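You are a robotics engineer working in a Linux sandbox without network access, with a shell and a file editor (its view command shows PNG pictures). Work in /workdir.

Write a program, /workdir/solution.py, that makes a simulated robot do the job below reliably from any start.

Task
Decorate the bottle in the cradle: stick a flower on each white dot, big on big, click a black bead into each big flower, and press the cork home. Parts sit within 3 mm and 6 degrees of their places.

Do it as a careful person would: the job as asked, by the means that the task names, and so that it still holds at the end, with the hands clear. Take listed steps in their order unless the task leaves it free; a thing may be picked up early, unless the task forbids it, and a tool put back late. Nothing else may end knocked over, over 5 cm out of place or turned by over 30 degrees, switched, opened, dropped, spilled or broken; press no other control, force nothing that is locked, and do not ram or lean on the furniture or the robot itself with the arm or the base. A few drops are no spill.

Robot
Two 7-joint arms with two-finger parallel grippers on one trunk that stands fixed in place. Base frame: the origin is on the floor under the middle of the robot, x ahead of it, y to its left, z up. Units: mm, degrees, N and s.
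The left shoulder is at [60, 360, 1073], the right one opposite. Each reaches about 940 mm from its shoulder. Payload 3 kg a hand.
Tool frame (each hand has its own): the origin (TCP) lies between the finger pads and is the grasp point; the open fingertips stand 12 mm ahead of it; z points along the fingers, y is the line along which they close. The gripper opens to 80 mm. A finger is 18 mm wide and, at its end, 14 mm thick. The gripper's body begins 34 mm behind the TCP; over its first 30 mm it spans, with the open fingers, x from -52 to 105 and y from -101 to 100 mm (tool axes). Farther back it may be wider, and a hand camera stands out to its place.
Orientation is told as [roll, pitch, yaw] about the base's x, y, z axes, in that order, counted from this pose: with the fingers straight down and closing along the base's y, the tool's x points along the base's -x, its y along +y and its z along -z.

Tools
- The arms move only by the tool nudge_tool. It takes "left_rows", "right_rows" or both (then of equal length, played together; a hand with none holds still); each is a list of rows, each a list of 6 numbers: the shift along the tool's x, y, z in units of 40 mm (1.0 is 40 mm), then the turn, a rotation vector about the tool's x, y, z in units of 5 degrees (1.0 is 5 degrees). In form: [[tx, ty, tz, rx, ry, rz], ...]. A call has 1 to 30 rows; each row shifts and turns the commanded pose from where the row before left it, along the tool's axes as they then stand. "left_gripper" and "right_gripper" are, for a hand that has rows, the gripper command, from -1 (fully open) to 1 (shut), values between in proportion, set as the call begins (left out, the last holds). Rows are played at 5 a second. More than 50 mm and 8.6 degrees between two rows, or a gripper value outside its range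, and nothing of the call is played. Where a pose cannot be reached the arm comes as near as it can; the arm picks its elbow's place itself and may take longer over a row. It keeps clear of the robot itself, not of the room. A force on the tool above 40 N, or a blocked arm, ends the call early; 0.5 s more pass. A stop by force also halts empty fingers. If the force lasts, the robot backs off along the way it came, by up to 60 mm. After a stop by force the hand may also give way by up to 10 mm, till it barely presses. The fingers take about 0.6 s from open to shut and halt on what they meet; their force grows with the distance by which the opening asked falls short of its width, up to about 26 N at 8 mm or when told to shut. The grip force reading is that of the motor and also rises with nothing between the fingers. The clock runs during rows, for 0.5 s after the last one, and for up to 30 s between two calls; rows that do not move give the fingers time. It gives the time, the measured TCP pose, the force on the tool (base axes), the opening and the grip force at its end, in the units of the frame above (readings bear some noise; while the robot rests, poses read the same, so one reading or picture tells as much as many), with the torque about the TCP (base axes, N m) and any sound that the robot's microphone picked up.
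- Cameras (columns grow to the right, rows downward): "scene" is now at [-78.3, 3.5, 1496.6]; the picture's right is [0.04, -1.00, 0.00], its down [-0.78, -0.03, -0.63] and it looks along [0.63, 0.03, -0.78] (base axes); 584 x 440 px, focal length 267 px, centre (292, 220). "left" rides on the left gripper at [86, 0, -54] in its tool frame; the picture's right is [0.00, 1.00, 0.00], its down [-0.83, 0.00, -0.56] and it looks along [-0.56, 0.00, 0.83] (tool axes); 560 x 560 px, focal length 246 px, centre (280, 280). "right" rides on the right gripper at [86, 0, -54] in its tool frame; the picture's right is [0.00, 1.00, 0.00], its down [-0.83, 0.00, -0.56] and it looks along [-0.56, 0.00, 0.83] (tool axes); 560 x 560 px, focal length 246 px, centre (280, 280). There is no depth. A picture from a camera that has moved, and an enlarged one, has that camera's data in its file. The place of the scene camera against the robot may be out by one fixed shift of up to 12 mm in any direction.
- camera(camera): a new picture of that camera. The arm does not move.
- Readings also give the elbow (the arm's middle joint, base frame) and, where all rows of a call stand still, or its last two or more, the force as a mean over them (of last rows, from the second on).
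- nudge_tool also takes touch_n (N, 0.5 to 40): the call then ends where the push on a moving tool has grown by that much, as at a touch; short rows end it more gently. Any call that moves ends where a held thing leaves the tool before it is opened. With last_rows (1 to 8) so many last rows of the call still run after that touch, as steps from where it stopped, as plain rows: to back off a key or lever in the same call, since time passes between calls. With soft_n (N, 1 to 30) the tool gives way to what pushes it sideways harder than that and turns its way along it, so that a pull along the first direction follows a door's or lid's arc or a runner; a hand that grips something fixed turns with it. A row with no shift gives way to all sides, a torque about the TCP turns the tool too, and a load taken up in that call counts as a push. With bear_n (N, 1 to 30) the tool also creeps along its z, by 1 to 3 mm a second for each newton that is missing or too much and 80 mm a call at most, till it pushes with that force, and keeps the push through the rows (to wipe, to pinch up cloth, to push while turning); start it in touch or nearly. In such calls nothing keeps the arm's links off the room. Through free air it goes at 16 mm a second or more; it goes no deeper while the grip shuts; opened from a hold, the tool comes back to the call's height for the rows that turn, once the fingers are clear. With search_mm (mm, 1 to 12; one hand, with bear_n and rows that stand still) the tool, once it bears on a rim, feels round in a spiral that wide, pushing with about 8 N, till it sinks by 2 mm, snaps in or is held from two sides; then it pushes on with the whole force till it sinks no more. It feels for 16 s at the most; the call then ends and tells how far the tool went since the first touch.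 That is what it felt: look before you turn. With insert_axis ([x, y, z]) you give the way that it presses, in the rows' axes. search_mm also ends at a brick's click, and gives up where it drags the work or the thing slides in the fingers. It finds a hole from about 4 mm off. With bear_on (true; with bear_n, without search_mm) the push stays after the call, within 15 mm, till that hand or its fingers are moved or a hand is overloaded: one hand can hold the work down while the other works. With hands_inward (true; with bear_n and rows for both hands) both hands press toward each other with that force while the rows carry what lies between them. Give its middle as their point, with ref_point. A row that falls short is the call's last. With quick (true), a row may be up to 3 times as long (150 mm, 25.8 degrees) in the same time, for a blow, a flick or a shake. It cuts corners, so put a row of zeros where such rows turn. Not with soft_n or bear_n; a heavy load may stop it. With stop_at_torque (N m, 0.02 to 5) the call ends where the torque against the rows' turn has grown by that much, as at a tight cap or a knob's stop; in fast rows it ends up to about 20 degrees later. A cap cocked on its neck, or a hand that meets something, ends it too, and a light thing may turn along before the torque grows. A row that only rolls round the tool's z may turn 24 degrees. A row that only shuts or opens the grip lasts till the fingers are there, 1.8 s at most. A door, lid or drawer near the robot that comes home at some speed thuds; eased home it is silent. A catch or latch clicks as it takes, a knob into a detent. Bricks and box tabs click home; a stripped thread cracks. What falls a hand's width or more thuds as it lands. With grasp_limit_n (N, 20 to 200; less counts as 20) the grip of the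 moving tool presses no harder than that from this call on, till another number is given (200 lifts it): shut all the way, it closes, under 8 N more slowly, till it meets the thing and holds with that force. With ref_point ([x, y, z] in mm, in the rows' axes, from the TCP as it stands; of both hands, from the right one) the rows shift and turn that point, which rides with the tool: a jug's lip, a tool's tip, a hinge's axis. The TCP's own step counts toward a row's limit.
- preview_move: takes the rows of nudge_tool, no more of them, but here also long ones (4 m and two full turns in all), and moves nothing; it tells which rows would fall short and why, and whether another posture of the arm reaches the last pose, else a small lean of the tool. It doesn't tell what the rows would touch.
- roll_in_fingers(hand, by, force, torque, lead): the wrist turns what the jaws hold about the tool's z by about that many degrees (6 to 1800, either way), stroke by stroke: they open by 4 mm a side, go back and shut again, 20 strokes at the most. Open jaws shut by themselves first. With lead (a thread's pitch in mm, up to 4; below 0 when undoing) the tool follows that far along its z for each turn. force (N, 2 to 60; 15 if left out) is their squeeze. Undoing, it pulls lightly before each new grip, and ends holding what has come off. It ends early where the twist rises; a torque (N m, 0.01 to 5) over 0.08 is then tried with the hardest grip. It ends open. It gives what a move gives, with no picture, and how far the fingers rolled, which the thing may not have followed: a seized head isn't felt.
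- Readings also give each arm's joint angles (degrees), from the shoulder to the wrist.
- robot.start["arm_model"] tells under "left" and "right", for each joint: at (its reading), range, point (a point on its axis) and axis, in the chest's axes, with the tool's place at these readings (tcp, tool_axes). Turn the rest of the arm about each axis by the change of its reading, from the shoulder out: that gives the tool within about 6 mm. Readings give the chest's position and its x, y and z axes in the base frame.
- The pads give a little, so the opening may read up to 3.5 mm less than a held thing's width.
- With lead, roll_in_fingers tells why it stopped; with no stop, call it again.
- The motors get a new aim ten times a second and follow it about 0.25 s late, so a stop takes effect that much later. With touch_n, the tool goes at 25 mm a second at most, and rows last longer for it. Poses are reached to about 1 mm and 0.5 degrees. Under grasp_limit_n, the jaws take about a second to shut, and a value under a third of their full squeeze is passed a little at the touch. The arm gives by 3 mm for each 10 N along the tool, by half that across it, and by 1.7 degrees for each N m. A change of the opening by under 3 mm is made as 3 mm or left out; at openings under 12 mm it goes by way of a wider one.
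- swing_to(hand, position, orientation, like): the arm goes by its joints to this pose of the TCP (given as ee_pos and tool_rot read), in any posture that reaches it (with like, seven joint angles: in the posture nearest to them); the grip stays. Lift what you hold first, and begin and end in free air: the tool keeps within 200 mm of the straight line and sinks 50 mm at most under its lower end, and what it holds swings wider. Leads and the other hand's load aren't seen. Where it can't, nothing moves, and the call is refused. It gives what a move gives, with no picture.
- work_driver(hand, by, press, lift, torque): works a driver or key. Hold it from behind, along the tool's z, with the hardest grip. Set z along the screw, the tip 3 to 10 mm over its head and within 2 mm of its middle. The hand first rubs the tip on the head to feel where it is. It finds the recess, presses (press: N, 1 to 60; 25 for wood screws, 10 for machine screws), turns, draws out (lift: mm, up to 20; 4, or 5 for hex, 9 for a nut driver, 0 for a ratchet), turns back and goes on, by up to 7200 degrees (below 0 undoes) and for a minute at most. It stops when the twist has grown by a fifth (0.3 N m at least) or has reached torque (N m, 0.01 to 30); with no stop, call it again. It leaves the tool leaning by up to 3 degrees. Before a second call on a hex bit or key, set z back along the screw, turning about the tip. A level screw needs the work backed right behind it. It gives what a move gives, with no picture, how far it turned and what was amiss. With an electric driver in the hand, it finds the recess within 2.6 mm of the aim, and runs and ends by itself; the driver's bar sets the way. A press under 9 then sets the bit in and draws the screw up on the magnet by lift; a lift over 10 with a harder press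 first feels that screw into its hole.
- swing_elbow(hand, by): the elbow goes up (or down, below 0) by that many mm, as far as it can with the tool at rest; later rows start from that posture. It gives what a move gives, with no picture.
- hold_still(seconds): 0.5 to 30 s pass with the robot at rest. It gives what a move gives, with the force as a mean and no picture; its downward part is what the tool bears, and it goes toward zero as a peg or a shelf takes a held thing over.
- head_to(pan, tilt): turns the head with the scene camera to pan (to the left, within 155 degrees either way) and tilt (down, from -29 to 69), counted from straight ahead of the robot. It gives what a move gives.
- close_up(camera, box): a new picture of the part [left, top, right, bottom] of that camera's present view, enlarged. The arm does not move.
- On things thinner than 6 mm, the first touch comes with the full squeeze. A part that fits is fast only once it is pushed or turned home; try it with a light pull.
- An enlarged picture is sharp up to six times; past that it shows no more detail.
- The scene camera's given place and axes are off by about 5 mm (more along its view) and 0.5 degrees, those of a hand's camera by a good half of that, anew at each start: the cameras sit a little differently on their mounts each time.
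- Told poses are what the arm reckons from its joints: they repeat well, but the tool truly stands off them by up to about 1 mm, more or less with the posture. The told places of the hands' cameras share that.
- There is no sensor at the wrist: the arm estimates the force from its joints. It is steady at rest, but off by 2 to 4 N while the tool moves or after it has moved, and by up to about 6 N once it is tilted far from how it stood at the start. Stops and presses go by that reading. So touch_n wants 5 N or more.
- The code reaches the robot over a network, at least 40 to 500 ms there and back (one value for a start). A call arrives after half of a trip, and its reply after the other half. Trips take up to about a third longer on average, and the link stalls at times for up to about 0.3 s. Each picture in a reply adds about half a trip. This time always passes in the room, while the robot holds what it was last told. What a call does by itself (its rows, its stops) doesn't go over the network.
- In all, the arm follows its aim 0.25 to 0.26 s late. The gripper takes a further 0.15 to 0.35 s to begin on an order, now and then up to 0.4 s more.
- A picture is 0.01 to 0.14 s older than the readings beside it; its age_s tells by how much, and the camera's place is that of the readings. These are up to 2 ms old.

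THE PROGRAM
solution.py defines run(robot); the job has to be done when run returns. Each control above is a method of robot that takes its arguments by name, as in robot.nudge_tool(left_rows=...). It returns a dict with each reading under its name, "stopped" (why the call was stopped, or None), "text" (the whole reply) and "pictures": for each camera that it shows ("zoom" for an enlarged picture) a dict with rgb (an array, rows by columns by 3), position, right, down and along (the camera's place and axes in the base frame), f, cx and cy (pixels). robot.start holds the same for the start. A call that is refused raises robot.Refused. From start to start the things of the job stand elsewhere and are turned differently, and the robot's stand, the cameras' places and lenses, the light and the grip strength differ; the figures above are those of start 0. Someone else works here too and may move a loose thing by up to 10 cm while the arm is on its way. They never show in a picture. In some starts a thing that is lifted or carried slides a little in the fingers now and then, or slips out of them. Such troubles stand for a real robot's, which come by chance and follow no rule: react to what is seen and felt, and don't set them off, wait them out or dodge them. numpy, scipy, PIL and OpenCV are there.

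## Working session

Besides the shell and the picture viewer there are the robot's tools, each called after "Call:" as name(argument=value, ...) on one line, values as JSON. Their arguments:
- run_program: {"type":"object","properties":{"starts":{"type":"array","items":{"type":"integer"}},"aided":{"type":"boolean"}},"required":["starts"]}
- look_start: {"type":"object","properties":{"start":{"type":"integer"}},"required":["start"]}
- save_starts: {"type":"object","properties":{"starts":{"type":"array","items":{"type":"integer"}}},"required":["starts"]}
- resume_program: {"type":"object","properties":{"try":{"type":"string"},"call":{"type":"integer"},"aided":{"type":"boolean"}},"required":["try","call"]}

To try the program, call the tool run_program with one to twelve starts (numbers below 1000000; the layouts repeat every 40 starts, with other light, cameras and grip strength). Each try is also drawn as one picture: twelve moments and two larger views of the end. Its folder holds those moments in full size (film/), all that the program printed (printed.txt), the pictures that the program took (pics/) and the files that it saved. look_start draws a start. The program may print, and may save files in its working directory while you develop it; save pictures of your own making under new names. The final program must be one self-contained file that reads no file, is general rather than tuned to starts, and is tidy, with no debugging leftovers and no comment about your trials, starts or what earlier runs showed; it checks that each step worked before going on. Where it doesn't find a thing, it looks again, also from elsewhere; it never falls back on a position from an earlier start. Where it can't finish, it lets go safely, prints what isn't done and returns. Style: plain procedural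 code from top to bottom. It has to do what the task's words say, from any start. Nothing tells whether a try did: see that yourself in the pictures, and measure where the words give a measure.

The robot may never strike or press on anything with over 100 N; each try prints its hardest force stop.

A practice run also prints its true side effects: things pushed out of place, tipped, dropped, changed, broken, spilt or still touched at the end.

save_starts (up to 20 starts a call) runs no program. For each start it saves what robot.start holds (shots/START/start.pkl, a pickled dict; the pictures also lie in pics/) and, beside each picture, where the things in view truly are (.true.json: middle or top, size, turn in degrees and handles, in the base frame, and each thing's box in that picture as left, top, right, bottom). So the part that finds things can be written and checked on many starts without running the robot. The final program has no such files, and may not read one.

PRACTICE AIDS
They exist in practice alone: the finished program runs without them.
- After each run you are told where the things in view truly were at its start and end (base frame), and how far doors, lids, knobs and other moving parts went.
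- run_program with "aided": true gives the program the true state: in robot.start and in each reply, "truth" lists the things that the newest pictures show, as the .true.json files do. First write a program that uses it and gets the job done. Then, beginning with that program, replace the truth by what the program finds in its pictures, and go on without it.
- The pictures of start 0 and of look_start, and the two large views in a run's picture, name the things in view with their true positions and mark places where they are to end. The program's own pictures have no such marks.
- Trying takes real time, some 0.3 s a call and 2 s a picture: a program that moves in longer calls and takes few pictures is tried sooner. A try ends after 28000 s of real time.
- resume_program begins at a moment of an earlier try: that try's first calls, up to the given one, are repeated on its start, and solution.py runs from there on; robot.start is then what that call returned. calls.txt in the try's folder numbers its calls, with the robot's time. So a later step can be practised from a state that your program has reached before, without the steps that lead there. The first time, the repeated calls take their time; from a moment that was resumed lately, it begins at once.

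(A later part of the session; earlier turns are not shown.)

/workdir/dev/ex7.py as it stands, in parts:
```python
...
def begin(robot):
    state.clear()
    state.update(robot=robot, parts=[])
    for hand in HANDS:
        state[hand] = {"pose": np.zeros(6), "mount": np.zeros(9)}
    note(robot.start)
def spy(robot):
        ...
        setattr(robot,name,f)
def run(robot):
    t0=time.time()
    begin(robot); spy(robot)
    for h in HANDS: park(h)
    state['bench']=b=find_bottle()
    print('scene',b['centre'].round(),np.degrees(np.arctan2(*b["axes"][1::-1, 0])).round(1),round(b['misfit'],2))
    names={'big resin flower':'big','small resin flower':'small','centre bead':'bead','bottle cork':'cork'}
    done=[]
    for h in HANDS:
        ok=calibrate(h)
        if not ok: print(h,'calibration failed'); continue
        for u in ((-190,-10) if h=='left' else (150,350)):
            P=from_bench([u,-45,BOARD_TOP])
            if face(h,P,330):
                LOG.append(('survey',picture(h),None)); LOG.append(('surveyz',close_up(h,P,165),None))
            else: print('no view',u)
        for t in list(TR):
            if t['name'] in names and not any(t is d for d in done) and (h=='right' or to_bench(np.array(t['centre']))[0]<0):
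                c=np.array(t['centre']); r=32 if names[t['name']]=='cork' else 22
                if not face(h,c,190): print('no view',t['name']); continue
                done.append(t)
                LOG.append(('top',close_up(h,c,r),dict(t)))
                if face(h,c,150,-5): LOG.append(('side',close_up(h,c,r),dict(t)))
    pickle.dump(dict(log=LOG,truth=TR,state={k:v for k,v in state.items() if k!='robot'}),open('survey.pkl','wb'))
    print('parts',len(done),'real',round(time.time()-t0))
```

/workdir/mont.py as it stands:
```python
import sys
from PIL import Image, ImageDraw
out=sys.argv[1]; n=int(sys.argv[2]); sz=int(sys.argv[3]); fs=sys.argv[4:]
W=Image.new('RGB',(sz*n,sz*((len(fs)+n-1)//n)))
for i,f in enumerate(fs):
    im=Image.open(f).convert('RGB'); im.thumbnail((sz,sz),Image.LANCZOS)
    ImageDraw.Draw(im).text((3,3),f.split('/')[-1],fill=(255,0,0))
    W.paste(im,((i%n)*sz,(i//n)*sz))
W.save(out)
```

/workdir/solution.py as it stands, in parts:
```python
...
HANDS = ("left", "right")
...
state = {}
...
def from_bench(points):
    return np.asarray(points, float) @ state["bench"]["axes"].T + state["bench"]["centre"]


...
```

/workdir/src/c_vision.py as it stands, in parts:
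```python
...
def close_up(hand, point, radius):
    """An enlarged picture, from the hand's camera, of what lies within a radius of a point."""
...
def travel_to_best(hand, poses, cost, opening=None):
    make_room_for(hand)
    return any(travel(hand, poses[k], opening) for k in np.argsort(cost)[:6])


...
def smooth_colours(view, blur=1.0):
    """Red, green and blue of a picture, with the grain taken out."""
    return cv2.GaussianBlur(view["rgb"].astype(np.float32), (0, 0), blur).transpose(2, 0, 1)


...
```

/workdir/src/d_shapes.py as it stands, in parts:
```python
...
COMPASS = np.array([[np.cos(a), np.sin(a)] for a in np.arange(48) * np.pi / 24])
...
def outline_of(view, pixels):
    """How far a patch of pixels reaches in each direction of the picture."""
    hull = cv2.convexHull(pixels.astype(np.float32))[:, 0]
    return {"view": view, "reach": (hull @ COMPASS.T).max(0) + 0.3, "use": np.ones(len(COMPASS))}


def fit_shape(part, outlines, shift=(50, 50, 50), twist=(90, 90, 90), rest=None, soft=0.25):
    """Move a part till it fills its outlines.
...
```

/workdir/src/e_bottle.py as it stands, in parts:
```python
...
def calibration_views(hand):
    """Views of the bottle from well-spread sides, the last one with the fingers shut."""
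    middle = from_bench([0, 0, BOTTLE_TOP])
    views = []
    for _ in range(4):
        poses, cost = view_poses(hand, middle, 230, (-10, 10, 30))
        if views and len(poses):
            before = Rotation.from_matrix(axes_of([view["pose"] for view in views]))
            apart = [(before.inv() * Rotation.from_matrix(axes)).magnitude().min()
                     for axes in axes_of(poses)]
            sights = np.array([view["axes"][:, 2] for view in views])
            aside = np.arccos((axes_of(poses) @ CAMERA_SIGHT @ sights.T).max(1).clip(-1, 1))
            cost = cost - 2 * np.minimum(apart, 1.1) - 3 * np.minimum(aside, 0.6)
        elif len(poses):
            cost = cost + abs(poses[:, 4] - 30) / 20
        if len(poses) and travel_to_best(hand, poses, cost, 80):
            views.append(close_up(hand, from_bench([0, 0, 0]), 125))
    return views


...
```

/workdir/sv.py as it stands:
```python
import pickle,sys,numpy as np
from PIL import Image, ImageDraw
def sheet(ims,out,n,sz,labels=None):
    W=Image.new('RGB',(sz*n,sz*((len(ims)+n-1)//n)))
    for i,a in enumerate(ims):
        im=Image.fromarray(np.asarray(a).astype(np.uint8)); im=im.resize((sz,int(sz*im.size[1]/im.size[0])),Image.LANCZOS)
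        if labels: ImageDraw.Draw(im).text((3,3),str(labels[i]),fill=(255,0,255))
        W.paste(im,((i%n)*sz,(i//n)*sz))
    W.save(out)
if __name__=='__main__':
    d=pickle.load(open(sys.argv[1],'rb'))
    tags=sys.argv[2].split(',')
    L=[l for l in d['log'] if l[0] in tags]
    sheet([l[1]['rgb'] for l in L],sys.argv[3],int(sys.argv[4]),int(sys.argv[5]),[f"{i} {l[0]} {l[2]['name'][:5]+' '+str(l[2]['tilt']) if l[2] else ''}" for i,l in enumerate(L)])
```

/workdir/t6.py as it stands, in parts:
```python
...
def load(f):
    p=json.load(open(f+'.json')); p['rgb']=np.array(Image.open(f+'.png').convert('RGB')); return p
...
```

View /tmp/a.png

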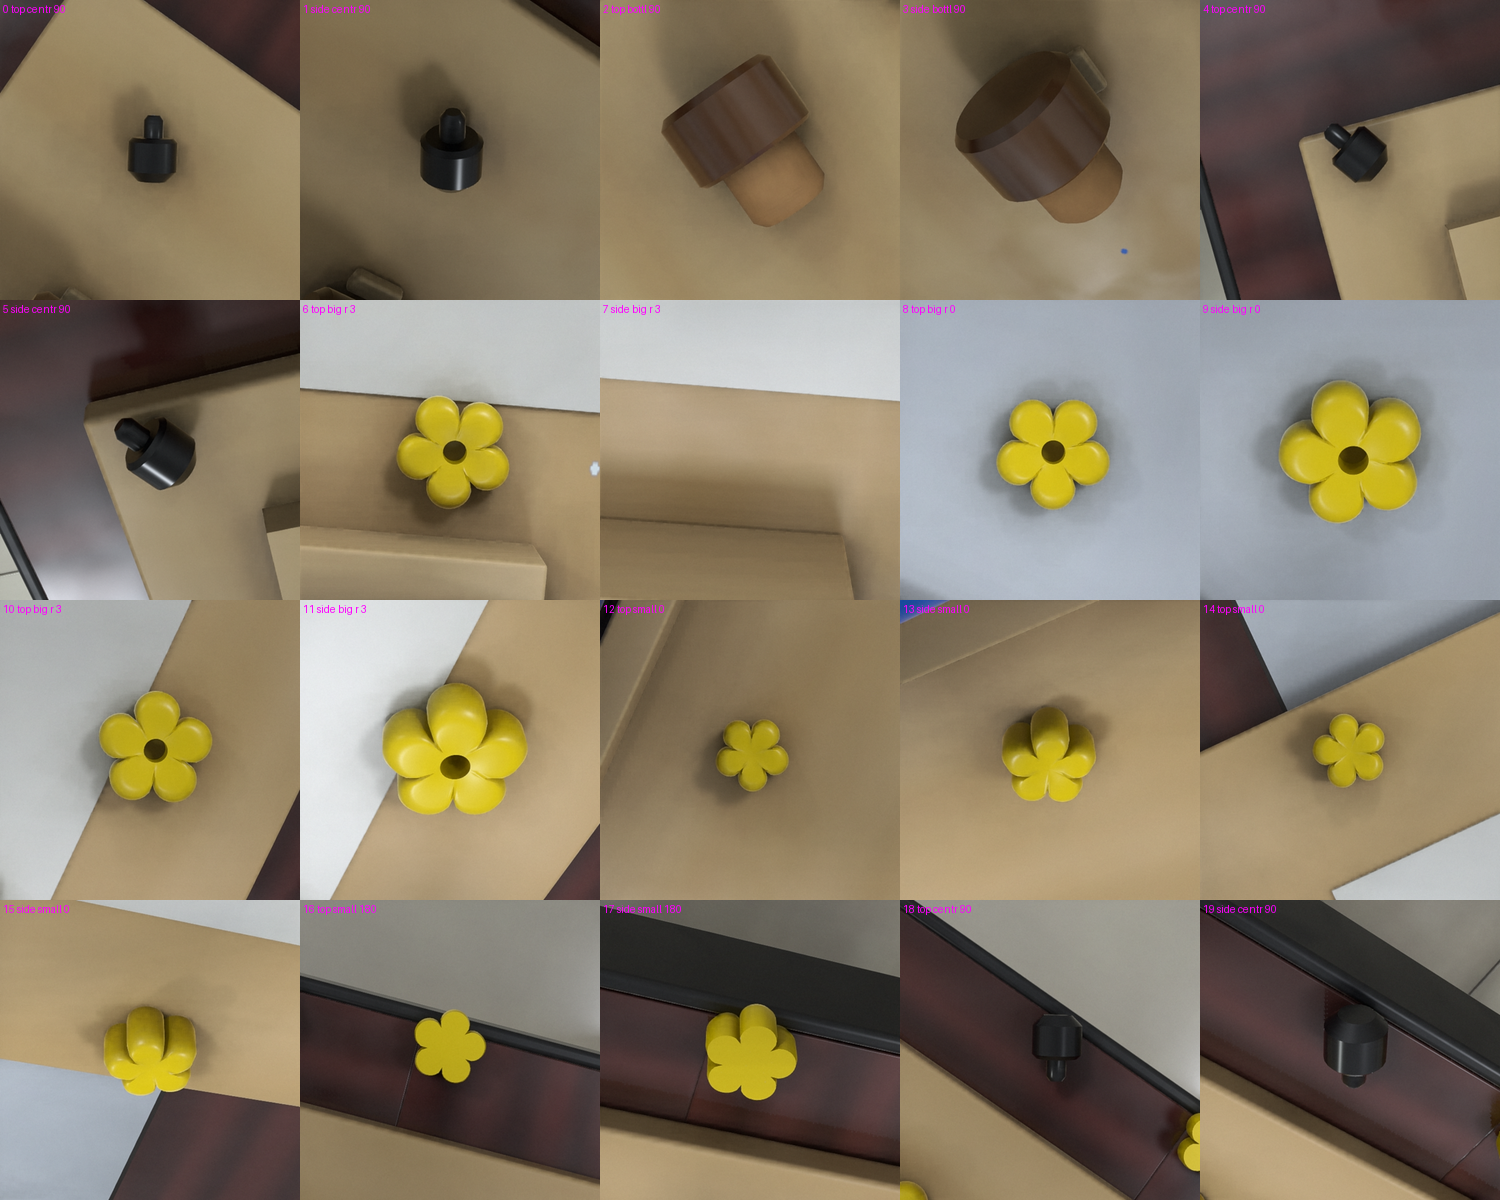

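View /tmp/b.png

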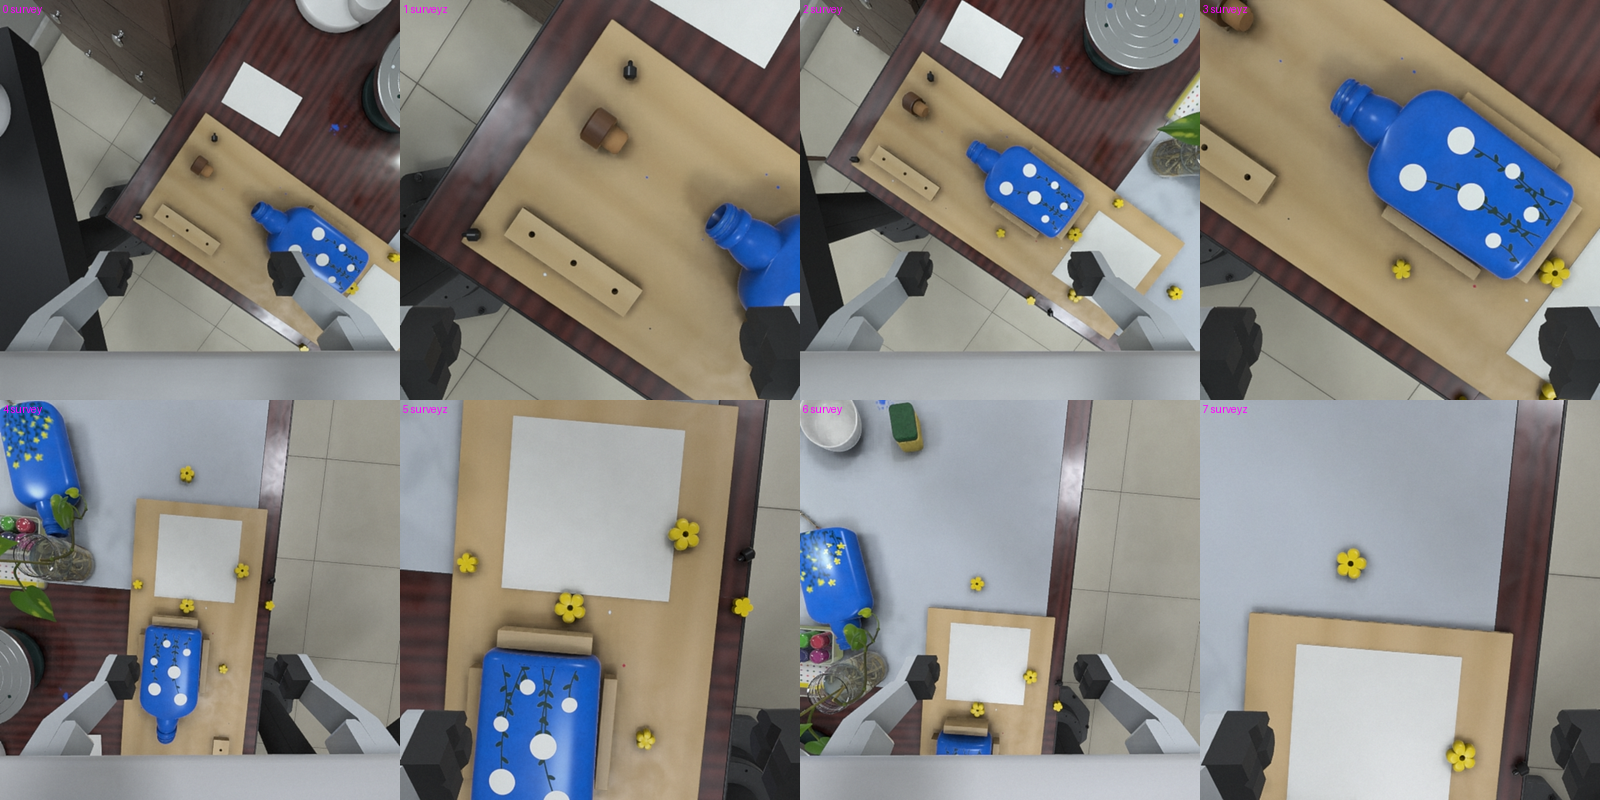

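```bash
cd /workdir; python3 sv.py runs/013_start31/survey.pkl top,side /tmp/a.png 5 300; ls runs/013_start31/pics | head -80 | tr '\n' ' '; cat runs/013_start31/printed.txt; grep -n -E "close_up|camera" runs/013_start31/calls.txt | head -30 | cut -c1-150
```

```text
000_left.json 000_left.png 000_right.json 000_right.png 000_scene.json 000_scene.png 006_scene.json 006_scene.png 007_zoom.json 007_zoom.png 011_zoom.json 011_zoom.png 014_zoom.json 014_zoom.png 018_zoom.json 018_zoom.png 021_zoom.json 021_zoom.png 024_zoom.json 024_zoom.png 028_left.json 028_left.png 029_zoom.json 029_zoom.png 032_left.json 032_left.png 033_zoom.json 033_zoom.png 036_zoom.json 036_zoom.png 040_zoom.json 040_zoom.png 043_zoom.json 043_zoom.png 046_zoom.json 046_zoom.png 050_zoom.json 050_zoom.png 053_zoom.json 053_zoom.png 056_zoom.json 056_zoom.png 060_zoom.json 060_zoom.png 067_zoom.json 067_zoom.png 072_zoom.json 072_zoom.png 077_zoom.json 077_zoom.png 083_zoom.json 083_zoom.png 085_zoom.json 085_zoom.png 089_right.json 089_right.png 090_zoom.json 090_zoom.png 093_right.json 093_right.png 094_zoom.json 094_zoom.png 098_zoom.json 098_zoom.png 101_zoom.json 101_zoom.png 104_zoom.json 104_zoom.png 108_zoom.json 108_zoom.png 111_zoom.json 111_zoom.png 114_zoom.json 114_zoom.png 119_zoom.json 119_zoom.png 123_zoom.json 123_zoom.png 127_zoom.json 127_zoom.png scene [856.  72. 784.] -90.7 0.73
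left mount [-2.56 -2.39  6.73  0.15  0.12  0.05  0.46  0.25  0.09] res 0.09 n 18 True bench [850.1  57.6 791.2] yaw -89.98 misfit 0.91
right mount [-2.54 -2.49  0.3  -0.05  0.11 -0.09 -0.7  -0.16  1.14] res 0.10 n 24 True bench [849.8  55.4 797.5] yaw -90.44 misfit 2.60
parts 10 real 80
5:5 6.7 s camera
6:6 6.8 s close_up
9:9 12.7 s close_up
12:12 17.7 s close_up
15:15 20.4 s close_up
18:18 22.2 s close_up
20:20 24.5 s close_up
23:23 29.5 s camera
24:24 29.6 s close_up
27:27 32.0 s camera
28:28 32.1 s close_up
31:31 34.3 s close_up
34:34 36.2 s close_up
37:37 38.4 s close_up
40:40 40.4 s close_up
43:43 42.4 s close_up
46:46 44.4 s close_up
49:49 46.5 s close_up
52:52 48.1 s close_up
57:57 60.5 s close_up
62:62 62.4 s close_up
67:67 64.9 s close_up
72:72 66.8 s close_up
74:74 69.2 s close_up
77:77 72.0 s camera
78:78 72.1 s close_up
81:81 74.2 s camera
82:82 74.3 s close_up
85:85 77.1 s close_up
88:88 79.1 s close_up
```

View /tmp/a.png

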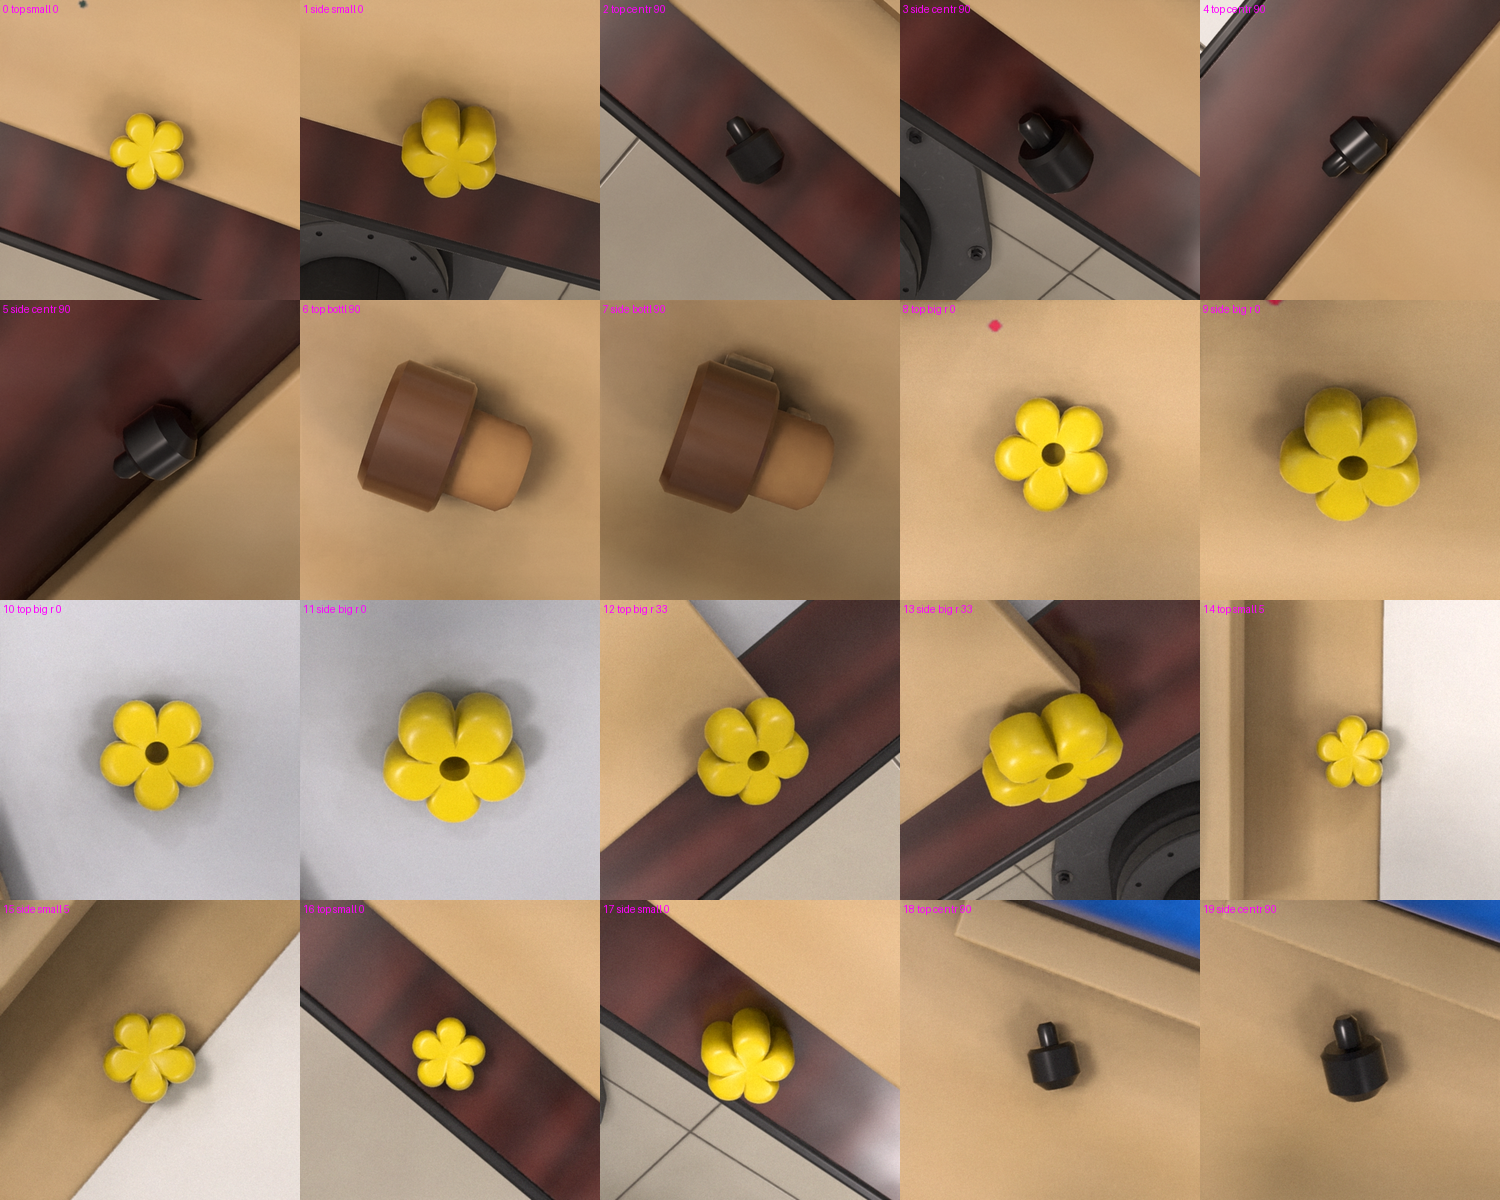

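```bash
cd /workdir/runs/013_start31/pics; python3 ../../../mont.py /tmp/a.png 5 300 011_zoom.png 014_zoom.png 018_zoom.png 021_zoom.png 024_zoom.png 067_zoom.png 072_zoom.png 077_zoom.png 083_zoom.png 085_zoom.png; for f in 011 014 018 021 067 072 077 083; do python3 -c "
import json;d=json.load(open('${f}_zoom.json'));print({k:d[k] for k in ('position','along','right')})"; done; sed -n 53,74p ../calls.txt
```

```text
{'position': [872.9, 73.1, 1035.6], 'along': [-0.0724, -0.0014, -0.9974], 'right': [-0.0007, -1.0, 0.0015]}
{'position': [732.8, 174.7, 970.5], 'along': [0.5337, -0.4472, -0.7177], 'right': [0.6402, 0.7682, -0.0026]}
{'position': [705.7, 17.4, 971.2], 'along': [0.6543, 0.2381, -0.7178], 'right': [-0.3391, 0.9408, 0.0029]}
{'position': [695.0, 72.4, 970.0], 'along': [0.6987, -0.0035, -0.7155], 'right': [0.0013, 1.0, -0.0035]}
{'position': [866.4, 63.3, 1041.7], 'along': [-0.0674, -0.0226, -0.9974], 'right': [0.3423, -0.9396, -0.0017]}
{'position': [864.2, 68.6, 1041.4], 'along': [-0.0577, -0.0521, -0.9969], 'right': [0.6442, -0.7649, 0.0028]}
{'position': [868.0, 58.6, 1041.5], 'along': [-0.0771, -0.0036, -0.9971], 'right': [0.0029, -1.0, 0.0033]}
{'position': [866.2, 62.2, 1042.3], 'along': [-0.0649, -0.0185, -0.9978], 'right': [0.3389, -0.9408, -0.0046]}
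53 48.2 s preview_move
54 54.2 s nudge_tool
55 54.3 s preview_move
56 60.4 s nudge_tool
57 60.5 s close_up
58 60.6 s preview_move
59 60.7 s preview_move
60 60.8 s preview_move
61 62.3 s nudge_tool
62 62.4 s close_up
63 62.5 s preview_move
64 62.6 s preview_move
65 62.7 s preview_move
66 64.8 s nudge_tool
67 64.9 s close_up
68 65.0 s preview_move
69 65.1 s preview_move
70 65.1 s preview_move
71 66.7 s nudge_tool
72 66.8 s close_up
73 69.2 s nudge_tool
74 69.2 s close_up
```

View /tmp/a.png

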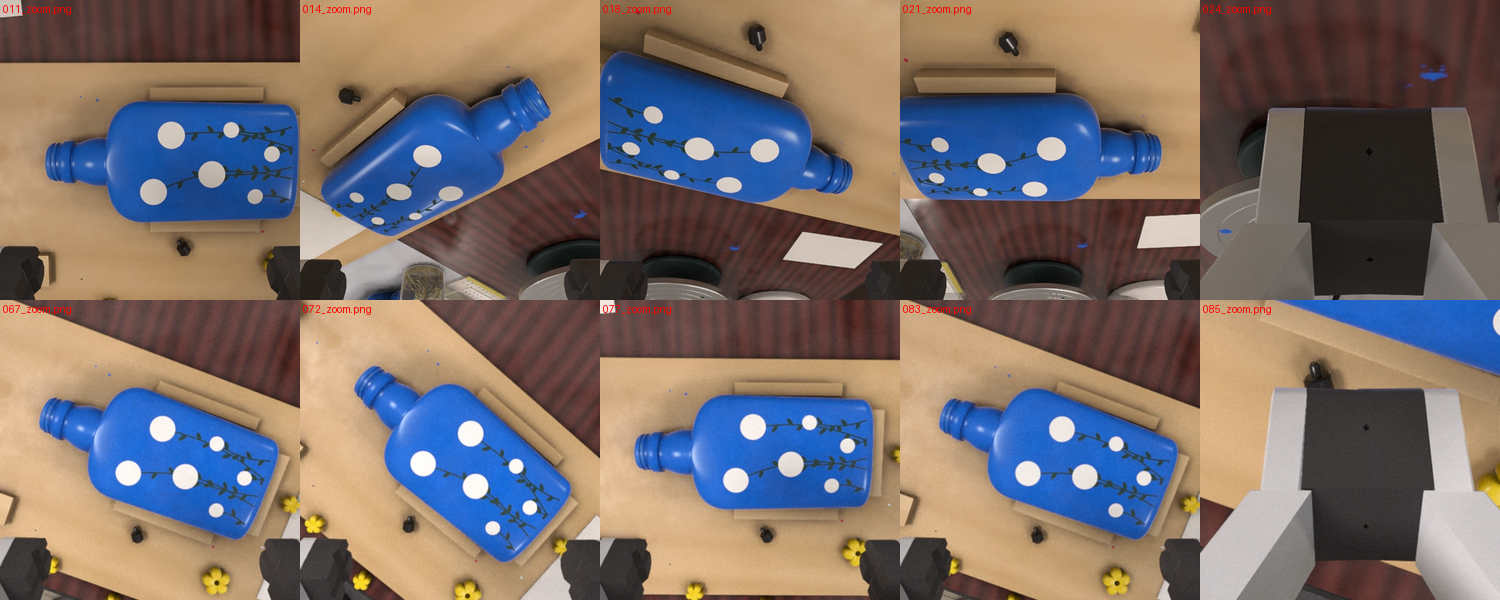

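```bash
cd /workdir; python3 - <<'EOF'
import re
p='src/e_bottle.py'; s=open(p).read()
s=s.replace("""            cost = cost - 2 * np.minimum(apart, 1.1) - 3 * np.minimum(aside, 0.6)
""","""            cost = cost - 2 * np.minimum(apart, 1.1) - 3 * np.minimum(aside, 0.6) + 5 * (aside < 0.3)
""")
s=s.replace("close_up(hand, from_bench([0, 0, 0]), 125)","close_up(hand, from_bench([0, 0, 0]), 135)")
open(p,'w').write(s)
p='src/c_vision.py'; s=open(p).read()
s=s.replace("np.argsort(cost)[:6])","np.argsort(cost)[:25])")
open(p,'w').write(s)
p='src/d_shapes.py'; s=open(p).read()
s=s.replace('''    hull = cv2.convexHull(pixels.astype(np.float32))[:, 0]
    return {"view": view, "reach": (hull @ COMPASS.T).max(0) + 0.3, "use": np.ones(len(COMPASS))}
''','''    hull = cv2.convexHull(pixels.astype(np.float32))[:, 0]
    ends = hull[(hull @ COMPASS.T).argmax(0)]
    inside = ((ends > 2) & (ends < np.array(view["rgb"].shape[1::-1]) - 2)).all(1)
    return {"view": view, "reach": (ends * COMPASS).sum(1) + 0.3, "use": inside}
''')
open(p,'w').write(s)
p='dev/ex7.py'; s=open(p).read()
s=s.replace("def run(robot):","""def spy_preview(robot):
    g=robot.preview_move
    def f(**k):
        r=g(**k)
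        if 'every row is in reach' not in r['text']:
            open('previews.txt','a').write(str({h:state[h]['pose'].round().tolist() for h in HANDS if h+'_rows' in k})+' '+str(state.get('goal'))+' '+r['text'][:400]+'\\n')
        return r
    robot.preview_move=f
    t=globals()['travel']
    def tr(hand,goal,*a,**k):
        state['goal']=np.round(goal).tolist()
        return t(hand,goal,*a,**k)
    globals()['travel']=tr
def run(robot):""").replace("begin(robot); spy(robot)","begin(robot); spy(robot); spy_preview(robot)")
open(p,'w').write(s)
EOF
cat src/[a-e]_*.py dev/ex7.py > solution.py
```

```text
(no output)
```

Call:
run_program(starts=[31,13,24,15], aided=true)

```text
start 31: the program ran to its end; ended at 100 s after 118 calls; force stops 0; side effects: none; picture: runs/014_start31/film.png
truly, at the start (base frame, mm): big resin flower middle [749.0, -48.0, 773.0], turned 169.0 degrees; big resin flower middle [837.0, -316.0, 764.0], turned -56.0 degrees; big resin flower middle [695.0, -259.0, 771.0], turned 81.0 degrees; small resin flower middle [848.0, -88.0, 774.0], turned 148.0 degrees; small resin flower middle [706.0, 115.0, 773.0], turned -33.0 degrees; small resin flower middle [685.0, 41.0, 764.0], turned 177.0 degrees; centre bead middle [686.0, 188.0, 766.0], turned 73.0 degrees; centre bead middle [767.0, 44.0, 775.0], turned 123.0 degrees; centre bead middle [793.0, 337.0, 766.0], turned 85.0 degrees; bottle cork middle [854.0, 276.0, 785.0], turned -180.0 degrees; stem-painted bottle middle [850.0, 57.0, 791.0], turned 0.0 degrees; flower project board middle [820.0, 30.0, 776.0], turned -90.0 degrees
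truly, at the end (base frame, mm): big resin flower middle [749.0, -48.0, 773.0], turned 169.0 degrees; big resin flower middle [837.0, -316.0, 764.0], turned -56.0 degrees; small resin flower middle [848.0, -88.0, 774.0], turned 148.0 degrees; small resin flower middle [706.0, 115.0, 773.0], turned -33.0 degrees; small resin flower middle [685.0, 41.0, 764.0], turned 177.0 degrees; centre bead middle [686.0, 188.0, 766.0], turned 73.0 degrees; centre bead middle [767.0, 44.0, 775.0], turned 123.0 degrees; centre bead middle [793.0, 337.0, 766.0], turned 85.0 degrees; bottle cork middle [854.0, 276.0, 785.0], turned -180.0 degrees; flower project board middle [820.0, 30.0, 776.0], turned -90.0 degrees; stem-painted bottle middle [850.0, 57.0, 791.0], turned 0.0 degrees; money plant middle [1061.0, -156.0, 842.0], turned -90.0 degrees; plant jar middle [1046.0, -143.0, 804.0], turned -90.0 degrees; test card middle [1020.0, 260.0, 760.0], turned -85.0 degrees; banding wheel plate middle [1170.0, 60.0, 809.0], turned to -0.0 degrees (shut 0.0, open 180.0); banding wheel middle [1170.0, 60.0, 777.0], turned -90.0 degrees
truly, parts that move: banding wheel plate turns from 0 (shut) to 180 (open) degrees: -0 at the start, -0 to -0 on the way, -0 at the end; fan speed dial turns from 0 (shut) to 120 (open) degrees: 0 at the start, 0 to 0 on the way, 0 at the end
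scene [856.  72. 784.] -90.7 0.73
left mount [-2.46 -2.78  6.56 -0.02  0.08 -0.    0.48  0.21  0.03] res 0.10 n 16 True bench [850.2  57.5 791.8] yaw -89.91 misfit 0.86
right mount [-2.01 -1.8  -0.45  0.25 -0.11 -0.12 -0.99 -0.31  1.15] res 0.06 n 24 True bench [851.5  54.6 777.3] yaw -89.86 misfit 4.94
parts 10 real 82

start 13: the program ran to its end; ended at 129 s after 112 calls; force stops 0; side effects: none; picture: runs/014_start13/film.png
truly, at the start (base frame, mm): big resin flower middle [537.0, 268.0, 773.0], turned -88.0 degrees; big resin flower middle [830.0, -122.0, 772.0], turned -88.0 degrees; big resin flower middle [724.0, -27.0, 775.0], turned -88.0 degrees; small resin flower middle [556.0, -85.0, 764.0], turned 47.0 degrees; small resin flower middle [717.0, -172.0, 773.0], turned 162.0 degrees; small resin flower middle [481.0, 4.0, 769.0], turned -116.0 degrees; centre bead middle [544.0, 36.0, 775.0], turned -173.0 degrees; centre bead middle [428.0, 103.0, 776.0], turned -120.0 degrees; centre bead middle [466.0, 192.0, 775.0], turned 75.0 degrees; bottle cork middle [444.0, 269.0, 785.0], turned -134.0 degrees; fan vanes middle [751.0, 510.0, 959.0], turned to 0.0 degrees (shut 0.0, open 180.0); test card middle [573.0, 375.0, 760.0], turned -40.0 degrees; fan middle [724.0, 555.0, 909.0], turned 31.0 degrees; stem-painted bottle middle [596.0, 112.0, 791.0], turned 45.0 degrees; fan speed dial middle [757.0, 500.0, 807.0], turned to 0.0 degrees (shut 0.0, open 120.0); banding wheel plate middle [820.0, 340.0, 809.0], turned to -0.0 degrees (shut 0.0, open 180.0)
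truly, at the end (base frame, mm): big resin flower middle [537.0, 268.0, 773.0], turned -88.0 degrees; big resin flower middle [830.0, -122.0, 772.0], turned -88.0 degrees; big resin flower middle [724.0, -27.0, 775.0], turned -88.0 degrees; small resin flower middle [556.0, -85.0, 764.0], turned 47.0 degrees; small resin flower middle [717.0, -172.0, 773.0], turned 162.0 degrees; small resin flower middle [481.0, 4.0, 769.0], turned -116.0 degrees; centre bead middle [544.0, 36.0, 775.0], turned -173.0 degrees; centre bead middle [428.0, 103.0, 776.0], turned -120.0 degrees; centre bead middle [466.0, 192.0, 775.0], turned 75.0 degrees; bottle cork middle [444.0, 269.0, 785.0], turned -134.0 degrees; flower project board middle [594.0, 71.0, 776.0], turned -45.0 degrees; stem-painted bottle middle [596.0, 112.0, 791.0], turned 45.0 degrees; money plant middle [896.0, 109.0, 842.0], turned -45.0 degrees; plant jar middle [876.0, 109.0, 804.0], turned -45.0 degrees; test card middle [573.0, 375.0, 760.0], turned -40.0 degrees; rubber stamp middle [431.0, 714.0, 856.0], turned -35.0 degrees
truly, parts that move: fan vanes turns from 0 (shut) to 180 (open) degrees: 0 at the start, 0 to 0 on the way, 0 at the end; fan speed dial turns from 0 (shut) to 120 (open) degrees: 0 at the start, 0 to 0 on the way, 0 at the end; banding wheel plate turns from 0 (shut) to 180 (open) degrees: -0 at the start, -0 to -0 on the way, -0 at the end; ink pad lid turns from 0 (shut) to 150 (open) degrees: -0 at the start, -0 to -0 on the way, -0 at the end
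scene [600. 105. 795.] -45.9 0.54
left mount [-1.76 -0.38 -4.43 -0.07  0.23  0.14 -0.38 -0.14 -0.06] res 0.11 n 19 True bench [595.8 112.6 790.7] yaw -45.01 misfit 0.50
right mount [ 0.81 -3.36  1.42 -0.07  0.01  0.11  0.78 -0.22  1.34] res 0.07 n 16 True bench [596.3 112.2 791.5] yaw -45.26 misfit 0.68
parts 10 real 99

start 24: the program ran to its end; ended at 114 s after 133 calls; force stops 0; side effects: none; picture: runs/014_start24/film.png
truly, at the start (base frame, mm): big resin flower middle [633.0, -155.0, 764.0], turned -21.0 degrees; big resin flower middle [583.0, 41.0, 774.0], turned -173.0 degrees; big resin flower middle [759.0, -91.0, 773.0], turned 60.0 degrees; small resin flower middle [587.0, 136.0, 773.0], turned -96.0 degrees; small resin flower middle [695.0, 75.0, 773.0], turned -150.0 degrees; small resin flower middle [712.0, -203.0, 764.0], turned 95.0 degrees; centre bead middle [562.0, 222.0, 775.0], turned -149.0 degrees; centre bead middle [710.0, 387.0, 775.0], turned -125.0 degrees; centre bead middle [543.0, 230.0, 768.0], turned 129.0 degrees; bottle cork middle [704.0, 426.0, 785.0], turned -180.0 degrees; stem-painted bottle middle [700.0, 207.0, 791.0], turned 0.0 degrees; flower project board middle [670.0, 180.0, 776.0], turned -90.0 degrees; test card middle [870.0, 410.0, 760.0], turned -85.0 degrees
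truly, at the end (base frame, mm): big resin flower middle [583.0, 41.0, 774.0], turned -173.0 degrees; big resin flower middle [759.0, -91.0, 773.0], turned 60.0 degrees; small resin flower middle [587.0, 136.0, 773.0], turned -96.0 degrees; small resin flower middle [695.0, 75.0, 773.0], turned -150.0 degrees; small resin flower middle [712.0, -203.0, 764.0], turned 95.0 degrees; centre bead middle [605.0, 184.0, 775.0], turned -109.0 degrees; centre bead middle [711.0, 384.0, 775.0], turned -74.0 degrees; centre bead middle [543.0, 230.0, 768.0], turned 129.0 degrees; bottle cork middle [704.0, 426.0, 785.0], turned -180.0 degrees; flower project board middle [670.0, 180.0, 776.0], turned -90.0 degrees; stem-painted bottle middle [700.0, 207.0, 791.0], turned 0.0 degrees; money plant middle [911.0, -6.0, 842.0], turned -90.0 degrees; plant jar middle [897.0, 7.0, 804.0], turned -90.0 degrees; test card middle [870.0, 410.0, 760.0], turned -85.0 degrees; banding wheel plate middle [1020.0, 210.0, 809.0], turned to -0.0 degrees (shut 0.0, open 180.0); banding wheel middle [1020.0, 210.0, 777.0], turned -90.0 degrees
truly, parts that move: banding wheel plate turns from 0 (shut) to 180 (open) degrees: -0 at the start, -0 to -0 on the way, -0 at the end; fan speed dial turns from 0 (shut) to 120 (open) degrees: 0 at the start, 0 to 0 on the way, 0 at the end
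scene [714. 207. 796.] -90.4 0.57
left mount [ 0.62  1.79 -5.62 -0.09 -0.13  0.19  0.16 -0.45 -0.06] res 0.09 n 20 True bench [700.2 207.7 791.4] yaw -89.80 misfit 0.66
right mount [-0.55 -1.12  5.45  0.08 -0.07  0.03  0.11  0.65  0.9 ] res 0.05 n 24 True bench [699.8 209.5 788.8] yaw -89.88 misfit 0.97
parts 11 real 96

start 15: the program ran to its end; ended at 98 s after 112 calls; force stops 0; side effects: none; picture: runs/014_start15/film.png
truly, at the start (base frame, mm): big resin flower middle [617.0, -54.0, 773.0], turned -35.0 degrees; big resin flower middle [673.0, -268.0, 773.0], turned 118.0 degrees; big resin flower middle [455.0, -72.0, 773.0], turned -133.0 degrees; small resin flower middle [400.0, -5.0, 773.0], turned 144.0 degrees; small resin flower middle [522.0, -190.0, 768.0], turned 142.0 degrees; centre bead middle [436.0, -18.0, 775.0], turned 42.0 degrees; centre bead middle [498.0, -125.0, 775.0], turned -26.0 degrees; bottle cork middle [373.0, 199.0, 785.0], turned -134.0 degrees; fan vanes middle [680.0, 439.0, 959.0], turned to 0.0 degrees (shut 0.0, open 180.0); banding wheel plate middle [749.0, 269.0, 809.0], turned to -0.0 degrees (shut 0.0, open 180.0); banding wheel middle [749.0, 269.0, 777.0], turned -45.0 degrees; money plant middle [825.0, 39.0, 842.0], turned -45.0 degrees; test card middle [502.0, 304.0, 760.0], turned -40.0 degrees; fan speed dial middle [686.0, 429.0, 807.0], turned to 0.0 degrees (shut 0.0, open 120.0); stem-painted bottle middle [525.0, 41.0, 791.0], turned 45.0 degrees; fan middle [653.0, 484.0, 909.0], turned 31.0 degrees
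truly, at the end (base frame, mm): big resin flower middle [617.0, -54.0, 773.0], turned -35.0 degrees; big resin flower middle [673.0, -268.0, 773.0], turned 118.0 degrees; big resin flower middle [455.0, -72.0, 773.0], turned -133.0 degrees; small resin flower middle [331.0, 14.0, 769.0], turned 133.0 degrees; small resin flower middle [400.0, -5.0, 773.0], turned 144.0 degrees; small resin flower middle [522.0, -190.0, 768.0], turned 142.0 degrees; centre bead middle [316.0, 232.0, 768.0], turned 95.0 degrees; centre bead middle [436.0, -18.0, 775.0], turned 42.0 degrees; centre bead middle [498.0, -125.0, 775.0], turned -26.0 degrees; bottle cork middle [373.0, 199.0, 785.0], turned -134.0 degrees; flower project board middle [523.0, 0.0, 776.0], turned -45.0 degrees; stem-painted bottle middle [525.0, 41.0, 791.0], turned 45.0 degrees; rubber stamp middle [360.0, 644.0, 856.0], turned -35.0 degrees; money plant middle [825.0, 39.0, 842.0], turned -45.0 degrees; plant jar middle [805.0, 39.0, 804.0], turned -45.0 degrees; ink pad lid middle [278.0, 731.0, 835.0], turned to -0.0 degrees (shut 0.0, open 150.0)
truly, parts that move: fan vanes turns from 0 (shut) to 180 (open) degrees: 0 at the start, 0 to 0 on the way, 0 at the end; banding wheel plate turns from 0 (shut) to 180 (open) degrees: -0 at the start, -0 to -0 on the way, -0 at the end; fan speed dial turns from 0 (shut) to 120 (open) degrees: 0 at the start, 0 to 0 on the way, 0 at the end; ink pad lid turns from 0 (shut) to 150 (open) degrees: -0 at the start, -0 to -0 on the way, -0 at the end
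scene [509.  49. 804.] -45.0 0.48
left mount [-2.27 -2.94  6.22 -0.1   0.17 -0.08 -0.26 -0.01  0.02] res 0.10 n 17 True bench [524.3  41.9 791.2] yaw -45.23 misfit 0.68
right mount [ 2.39 -1.01  5.12  0.1  -0.19 -0.04  0.52 -0.41  1.14] res 0.11 n 22 True bench [525.1  41.3 791.5] yaw -45.13 misfit 0.82
parts 10 real 82
```

```bash
cd /workdir; wc -l runs/014_*/previews.txt; head -12 runs/014_start31/previews.txt | cut -c1-420; head -6 runs/014_start24/previews.txt | cut -c1-420
```

```text
  15 runs/014_start24/previews.txt
   6 runs/014_start31/previews.txt
  21 total
{'right': [821.0, 46.0, 954.0, -0.0, 30.0, 200.0]} [788.0, 35.0, 940.0, 0.0, -10.0, 20.0] right hand would fall short: row 2, 3, 4, 5, 6, 7, 8 (row 2: the arm is stretched; short by 1.0 mm and 8.0 degrees; another posture of the arm reaches the last pose)
{'right': [821.0, 46.0, 954.0, -0.0, 30.0, 200.0]} [799.0, 15.0, 940.0, 0.0, -10.0, 40.0] right hand would fall short: row 2, 3, 4, 5, 6, 7 (row 2: the arm is stretched; short by 2.0 mm and 8.0 degrees; another posture of the arm reaches the last pose)
{'right': [827.0, 38.0, 954.0, 0.0, 30.0, 220.0]} [788.0, 35.0, 940.0, 0.0, -10.0, 20.0] right hand would fall short: row 3, 4, 5, 6, 7, 8, 9 (row 3: the arm is stretched; short by 2.0 mm and 14.0 degrees; another posture of the arm reaches the last pose)
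{'right': [827.0, 38.0, 954.0, 0.0, 30.0, 220.0]} [799.0, 15.0, 940.0, 0.0, -10.0, 40.0] right hand would fall short: row 3, 4, 5, 6, 7, 8 (row 3: the arm is stretched; short by 2.0 mm and 16.0 degrees; another posture of the arm reaches the last pose)
{'right': [819.0, 58.0, 953.0, 0.0, 30.0, 180.0]} [788.0, 35.0, 940.0, 0.0, -10.0, 20.0] right hand would fall short: row 1, 2, 3, 4, 5, 6, 7 (row 1: the arm is stretched; short by 1.0 mm and 5.0 degrees; another posture of the arm reaches the last pose)
{'right': [819.0, 58.0, 953.0, 0.0, 30.0, 180.0]} [799.0, 15.0, 940.0, 0.0, -10.0, 40.0] right hand would fall short: row 1, 2, 3, 4, 5, 6 (row 1: the arm is stretched; short by 1.0 mm and 6.0 degrees; another posture of the arm reaches the last pose)
{'right': [671.0, 197.0, 954.0, -0.0, 30.0, 200.0]} [667.0, 150.0, 940.0, 0.0, -10.0, 60.0] right hand would fall short: row 3, 4 (row 3: the arm is stretched; short by 2.0 mm and 9.0 degrees; another posture of the arm reaches the last pose)
{'right': [671.0, 197.0, 954.0, -0.0, 30.0, 200.0]} [649.0, 165.0, 940.0, 0.0, -10.0, 40.0] right hand would fall short: row 3, 4, 5 (row 3: the arm is stretched; short by 2.0 mm and 11.0 degrees; another posture of the arm reaches the last pose)
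{'right': [671.0, 197.0, 954.0, -0.0, 30.0, 200.0]} [689.0, 142.0, 940.0, 0.0, -10.0, 80.0] right hand would fall short: row 3, 4, 5 (row 3: the arm is stretched; short by 3.0 mm and 7.0 degrees; another posture of the arm reaches the last pose)
{'right': [671.0, 197.0, 954.0, -0.0, 30.0, 200.0]} [638.0, 185.0, 940.0, 0.0, -10.0, 20.0] right hand would fall short: row 3, 4, 5, 6, 7 (row 3: the arm is stretched; short by 1.0 mm and 12.0 degrees; another posture of the arm reaches the last pose)
{'right': [671.0, 197.0, 954.0, -0.0, 30.0, 200.0]} [634.0, 208.0, 940.0, 0.0, -10.0, 0.0] right hand would fall short: row 3, 4, 5, 6, 7, 8 (row 3: the arm is stretched; short by 3.0 mm and 16.0 degrees; another posture of the arm reaches the last pose)
{'right': [686.0, 181.0, 953.0, -0.0, 30.0, 240.0]} [667.0, 150.0, 940.0, 0.0, -10.0, 60.0] right hand would fall short: row 5 (row 5: the arm is stretched; short by 1.0 mm and 8.0 degrees; another posture of the arm reaches the last pose)
```

```bash
cd /workdir; cat > lib.py <<'EOF'
import glob,pickle,sys
src=''.join(open(f).read() for f in sorted(glob.glob('/workdir/src/[a-z]_*.py')))
exec(compile(src,'src','exec'),globals())
from sv import sheet
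NAMES={'big resin flower':'big','small resin flower':'small','centre bead':'bead','bottle cork':'cork'}
def surveys():
    return [(f.split('/')[-2],pickle.load(open(f,'rb'))) for f in sorted(glob.glob('/workdir/runs/*/survey.pkl'))]
EOF
cat > t8.py <<'EOF'
from lib import *
ims=[];lab=[]
for n,d in surveys():
    if n=='014_start31': continue
    for tag,v,t in d['log']:
        if t and NAMES[t['name']]=='bead' and t['centre'][2]<773:
            r,g,b=smooth_colours(v,2)
            ims+= [v['rgb'], np.dstack([np.clip((r/g-0.8)*255,0,255)]*3), np.dstack([np.clip(g*2.5,0,255)]*3)]
            lab+=[n+' '+str(t['tilt'])]*3
print(len(ims))
sheet(ims[:42],'/tmp/a.png',9,190,lab)
EOF
python3 t8.py
```

```text
30
```

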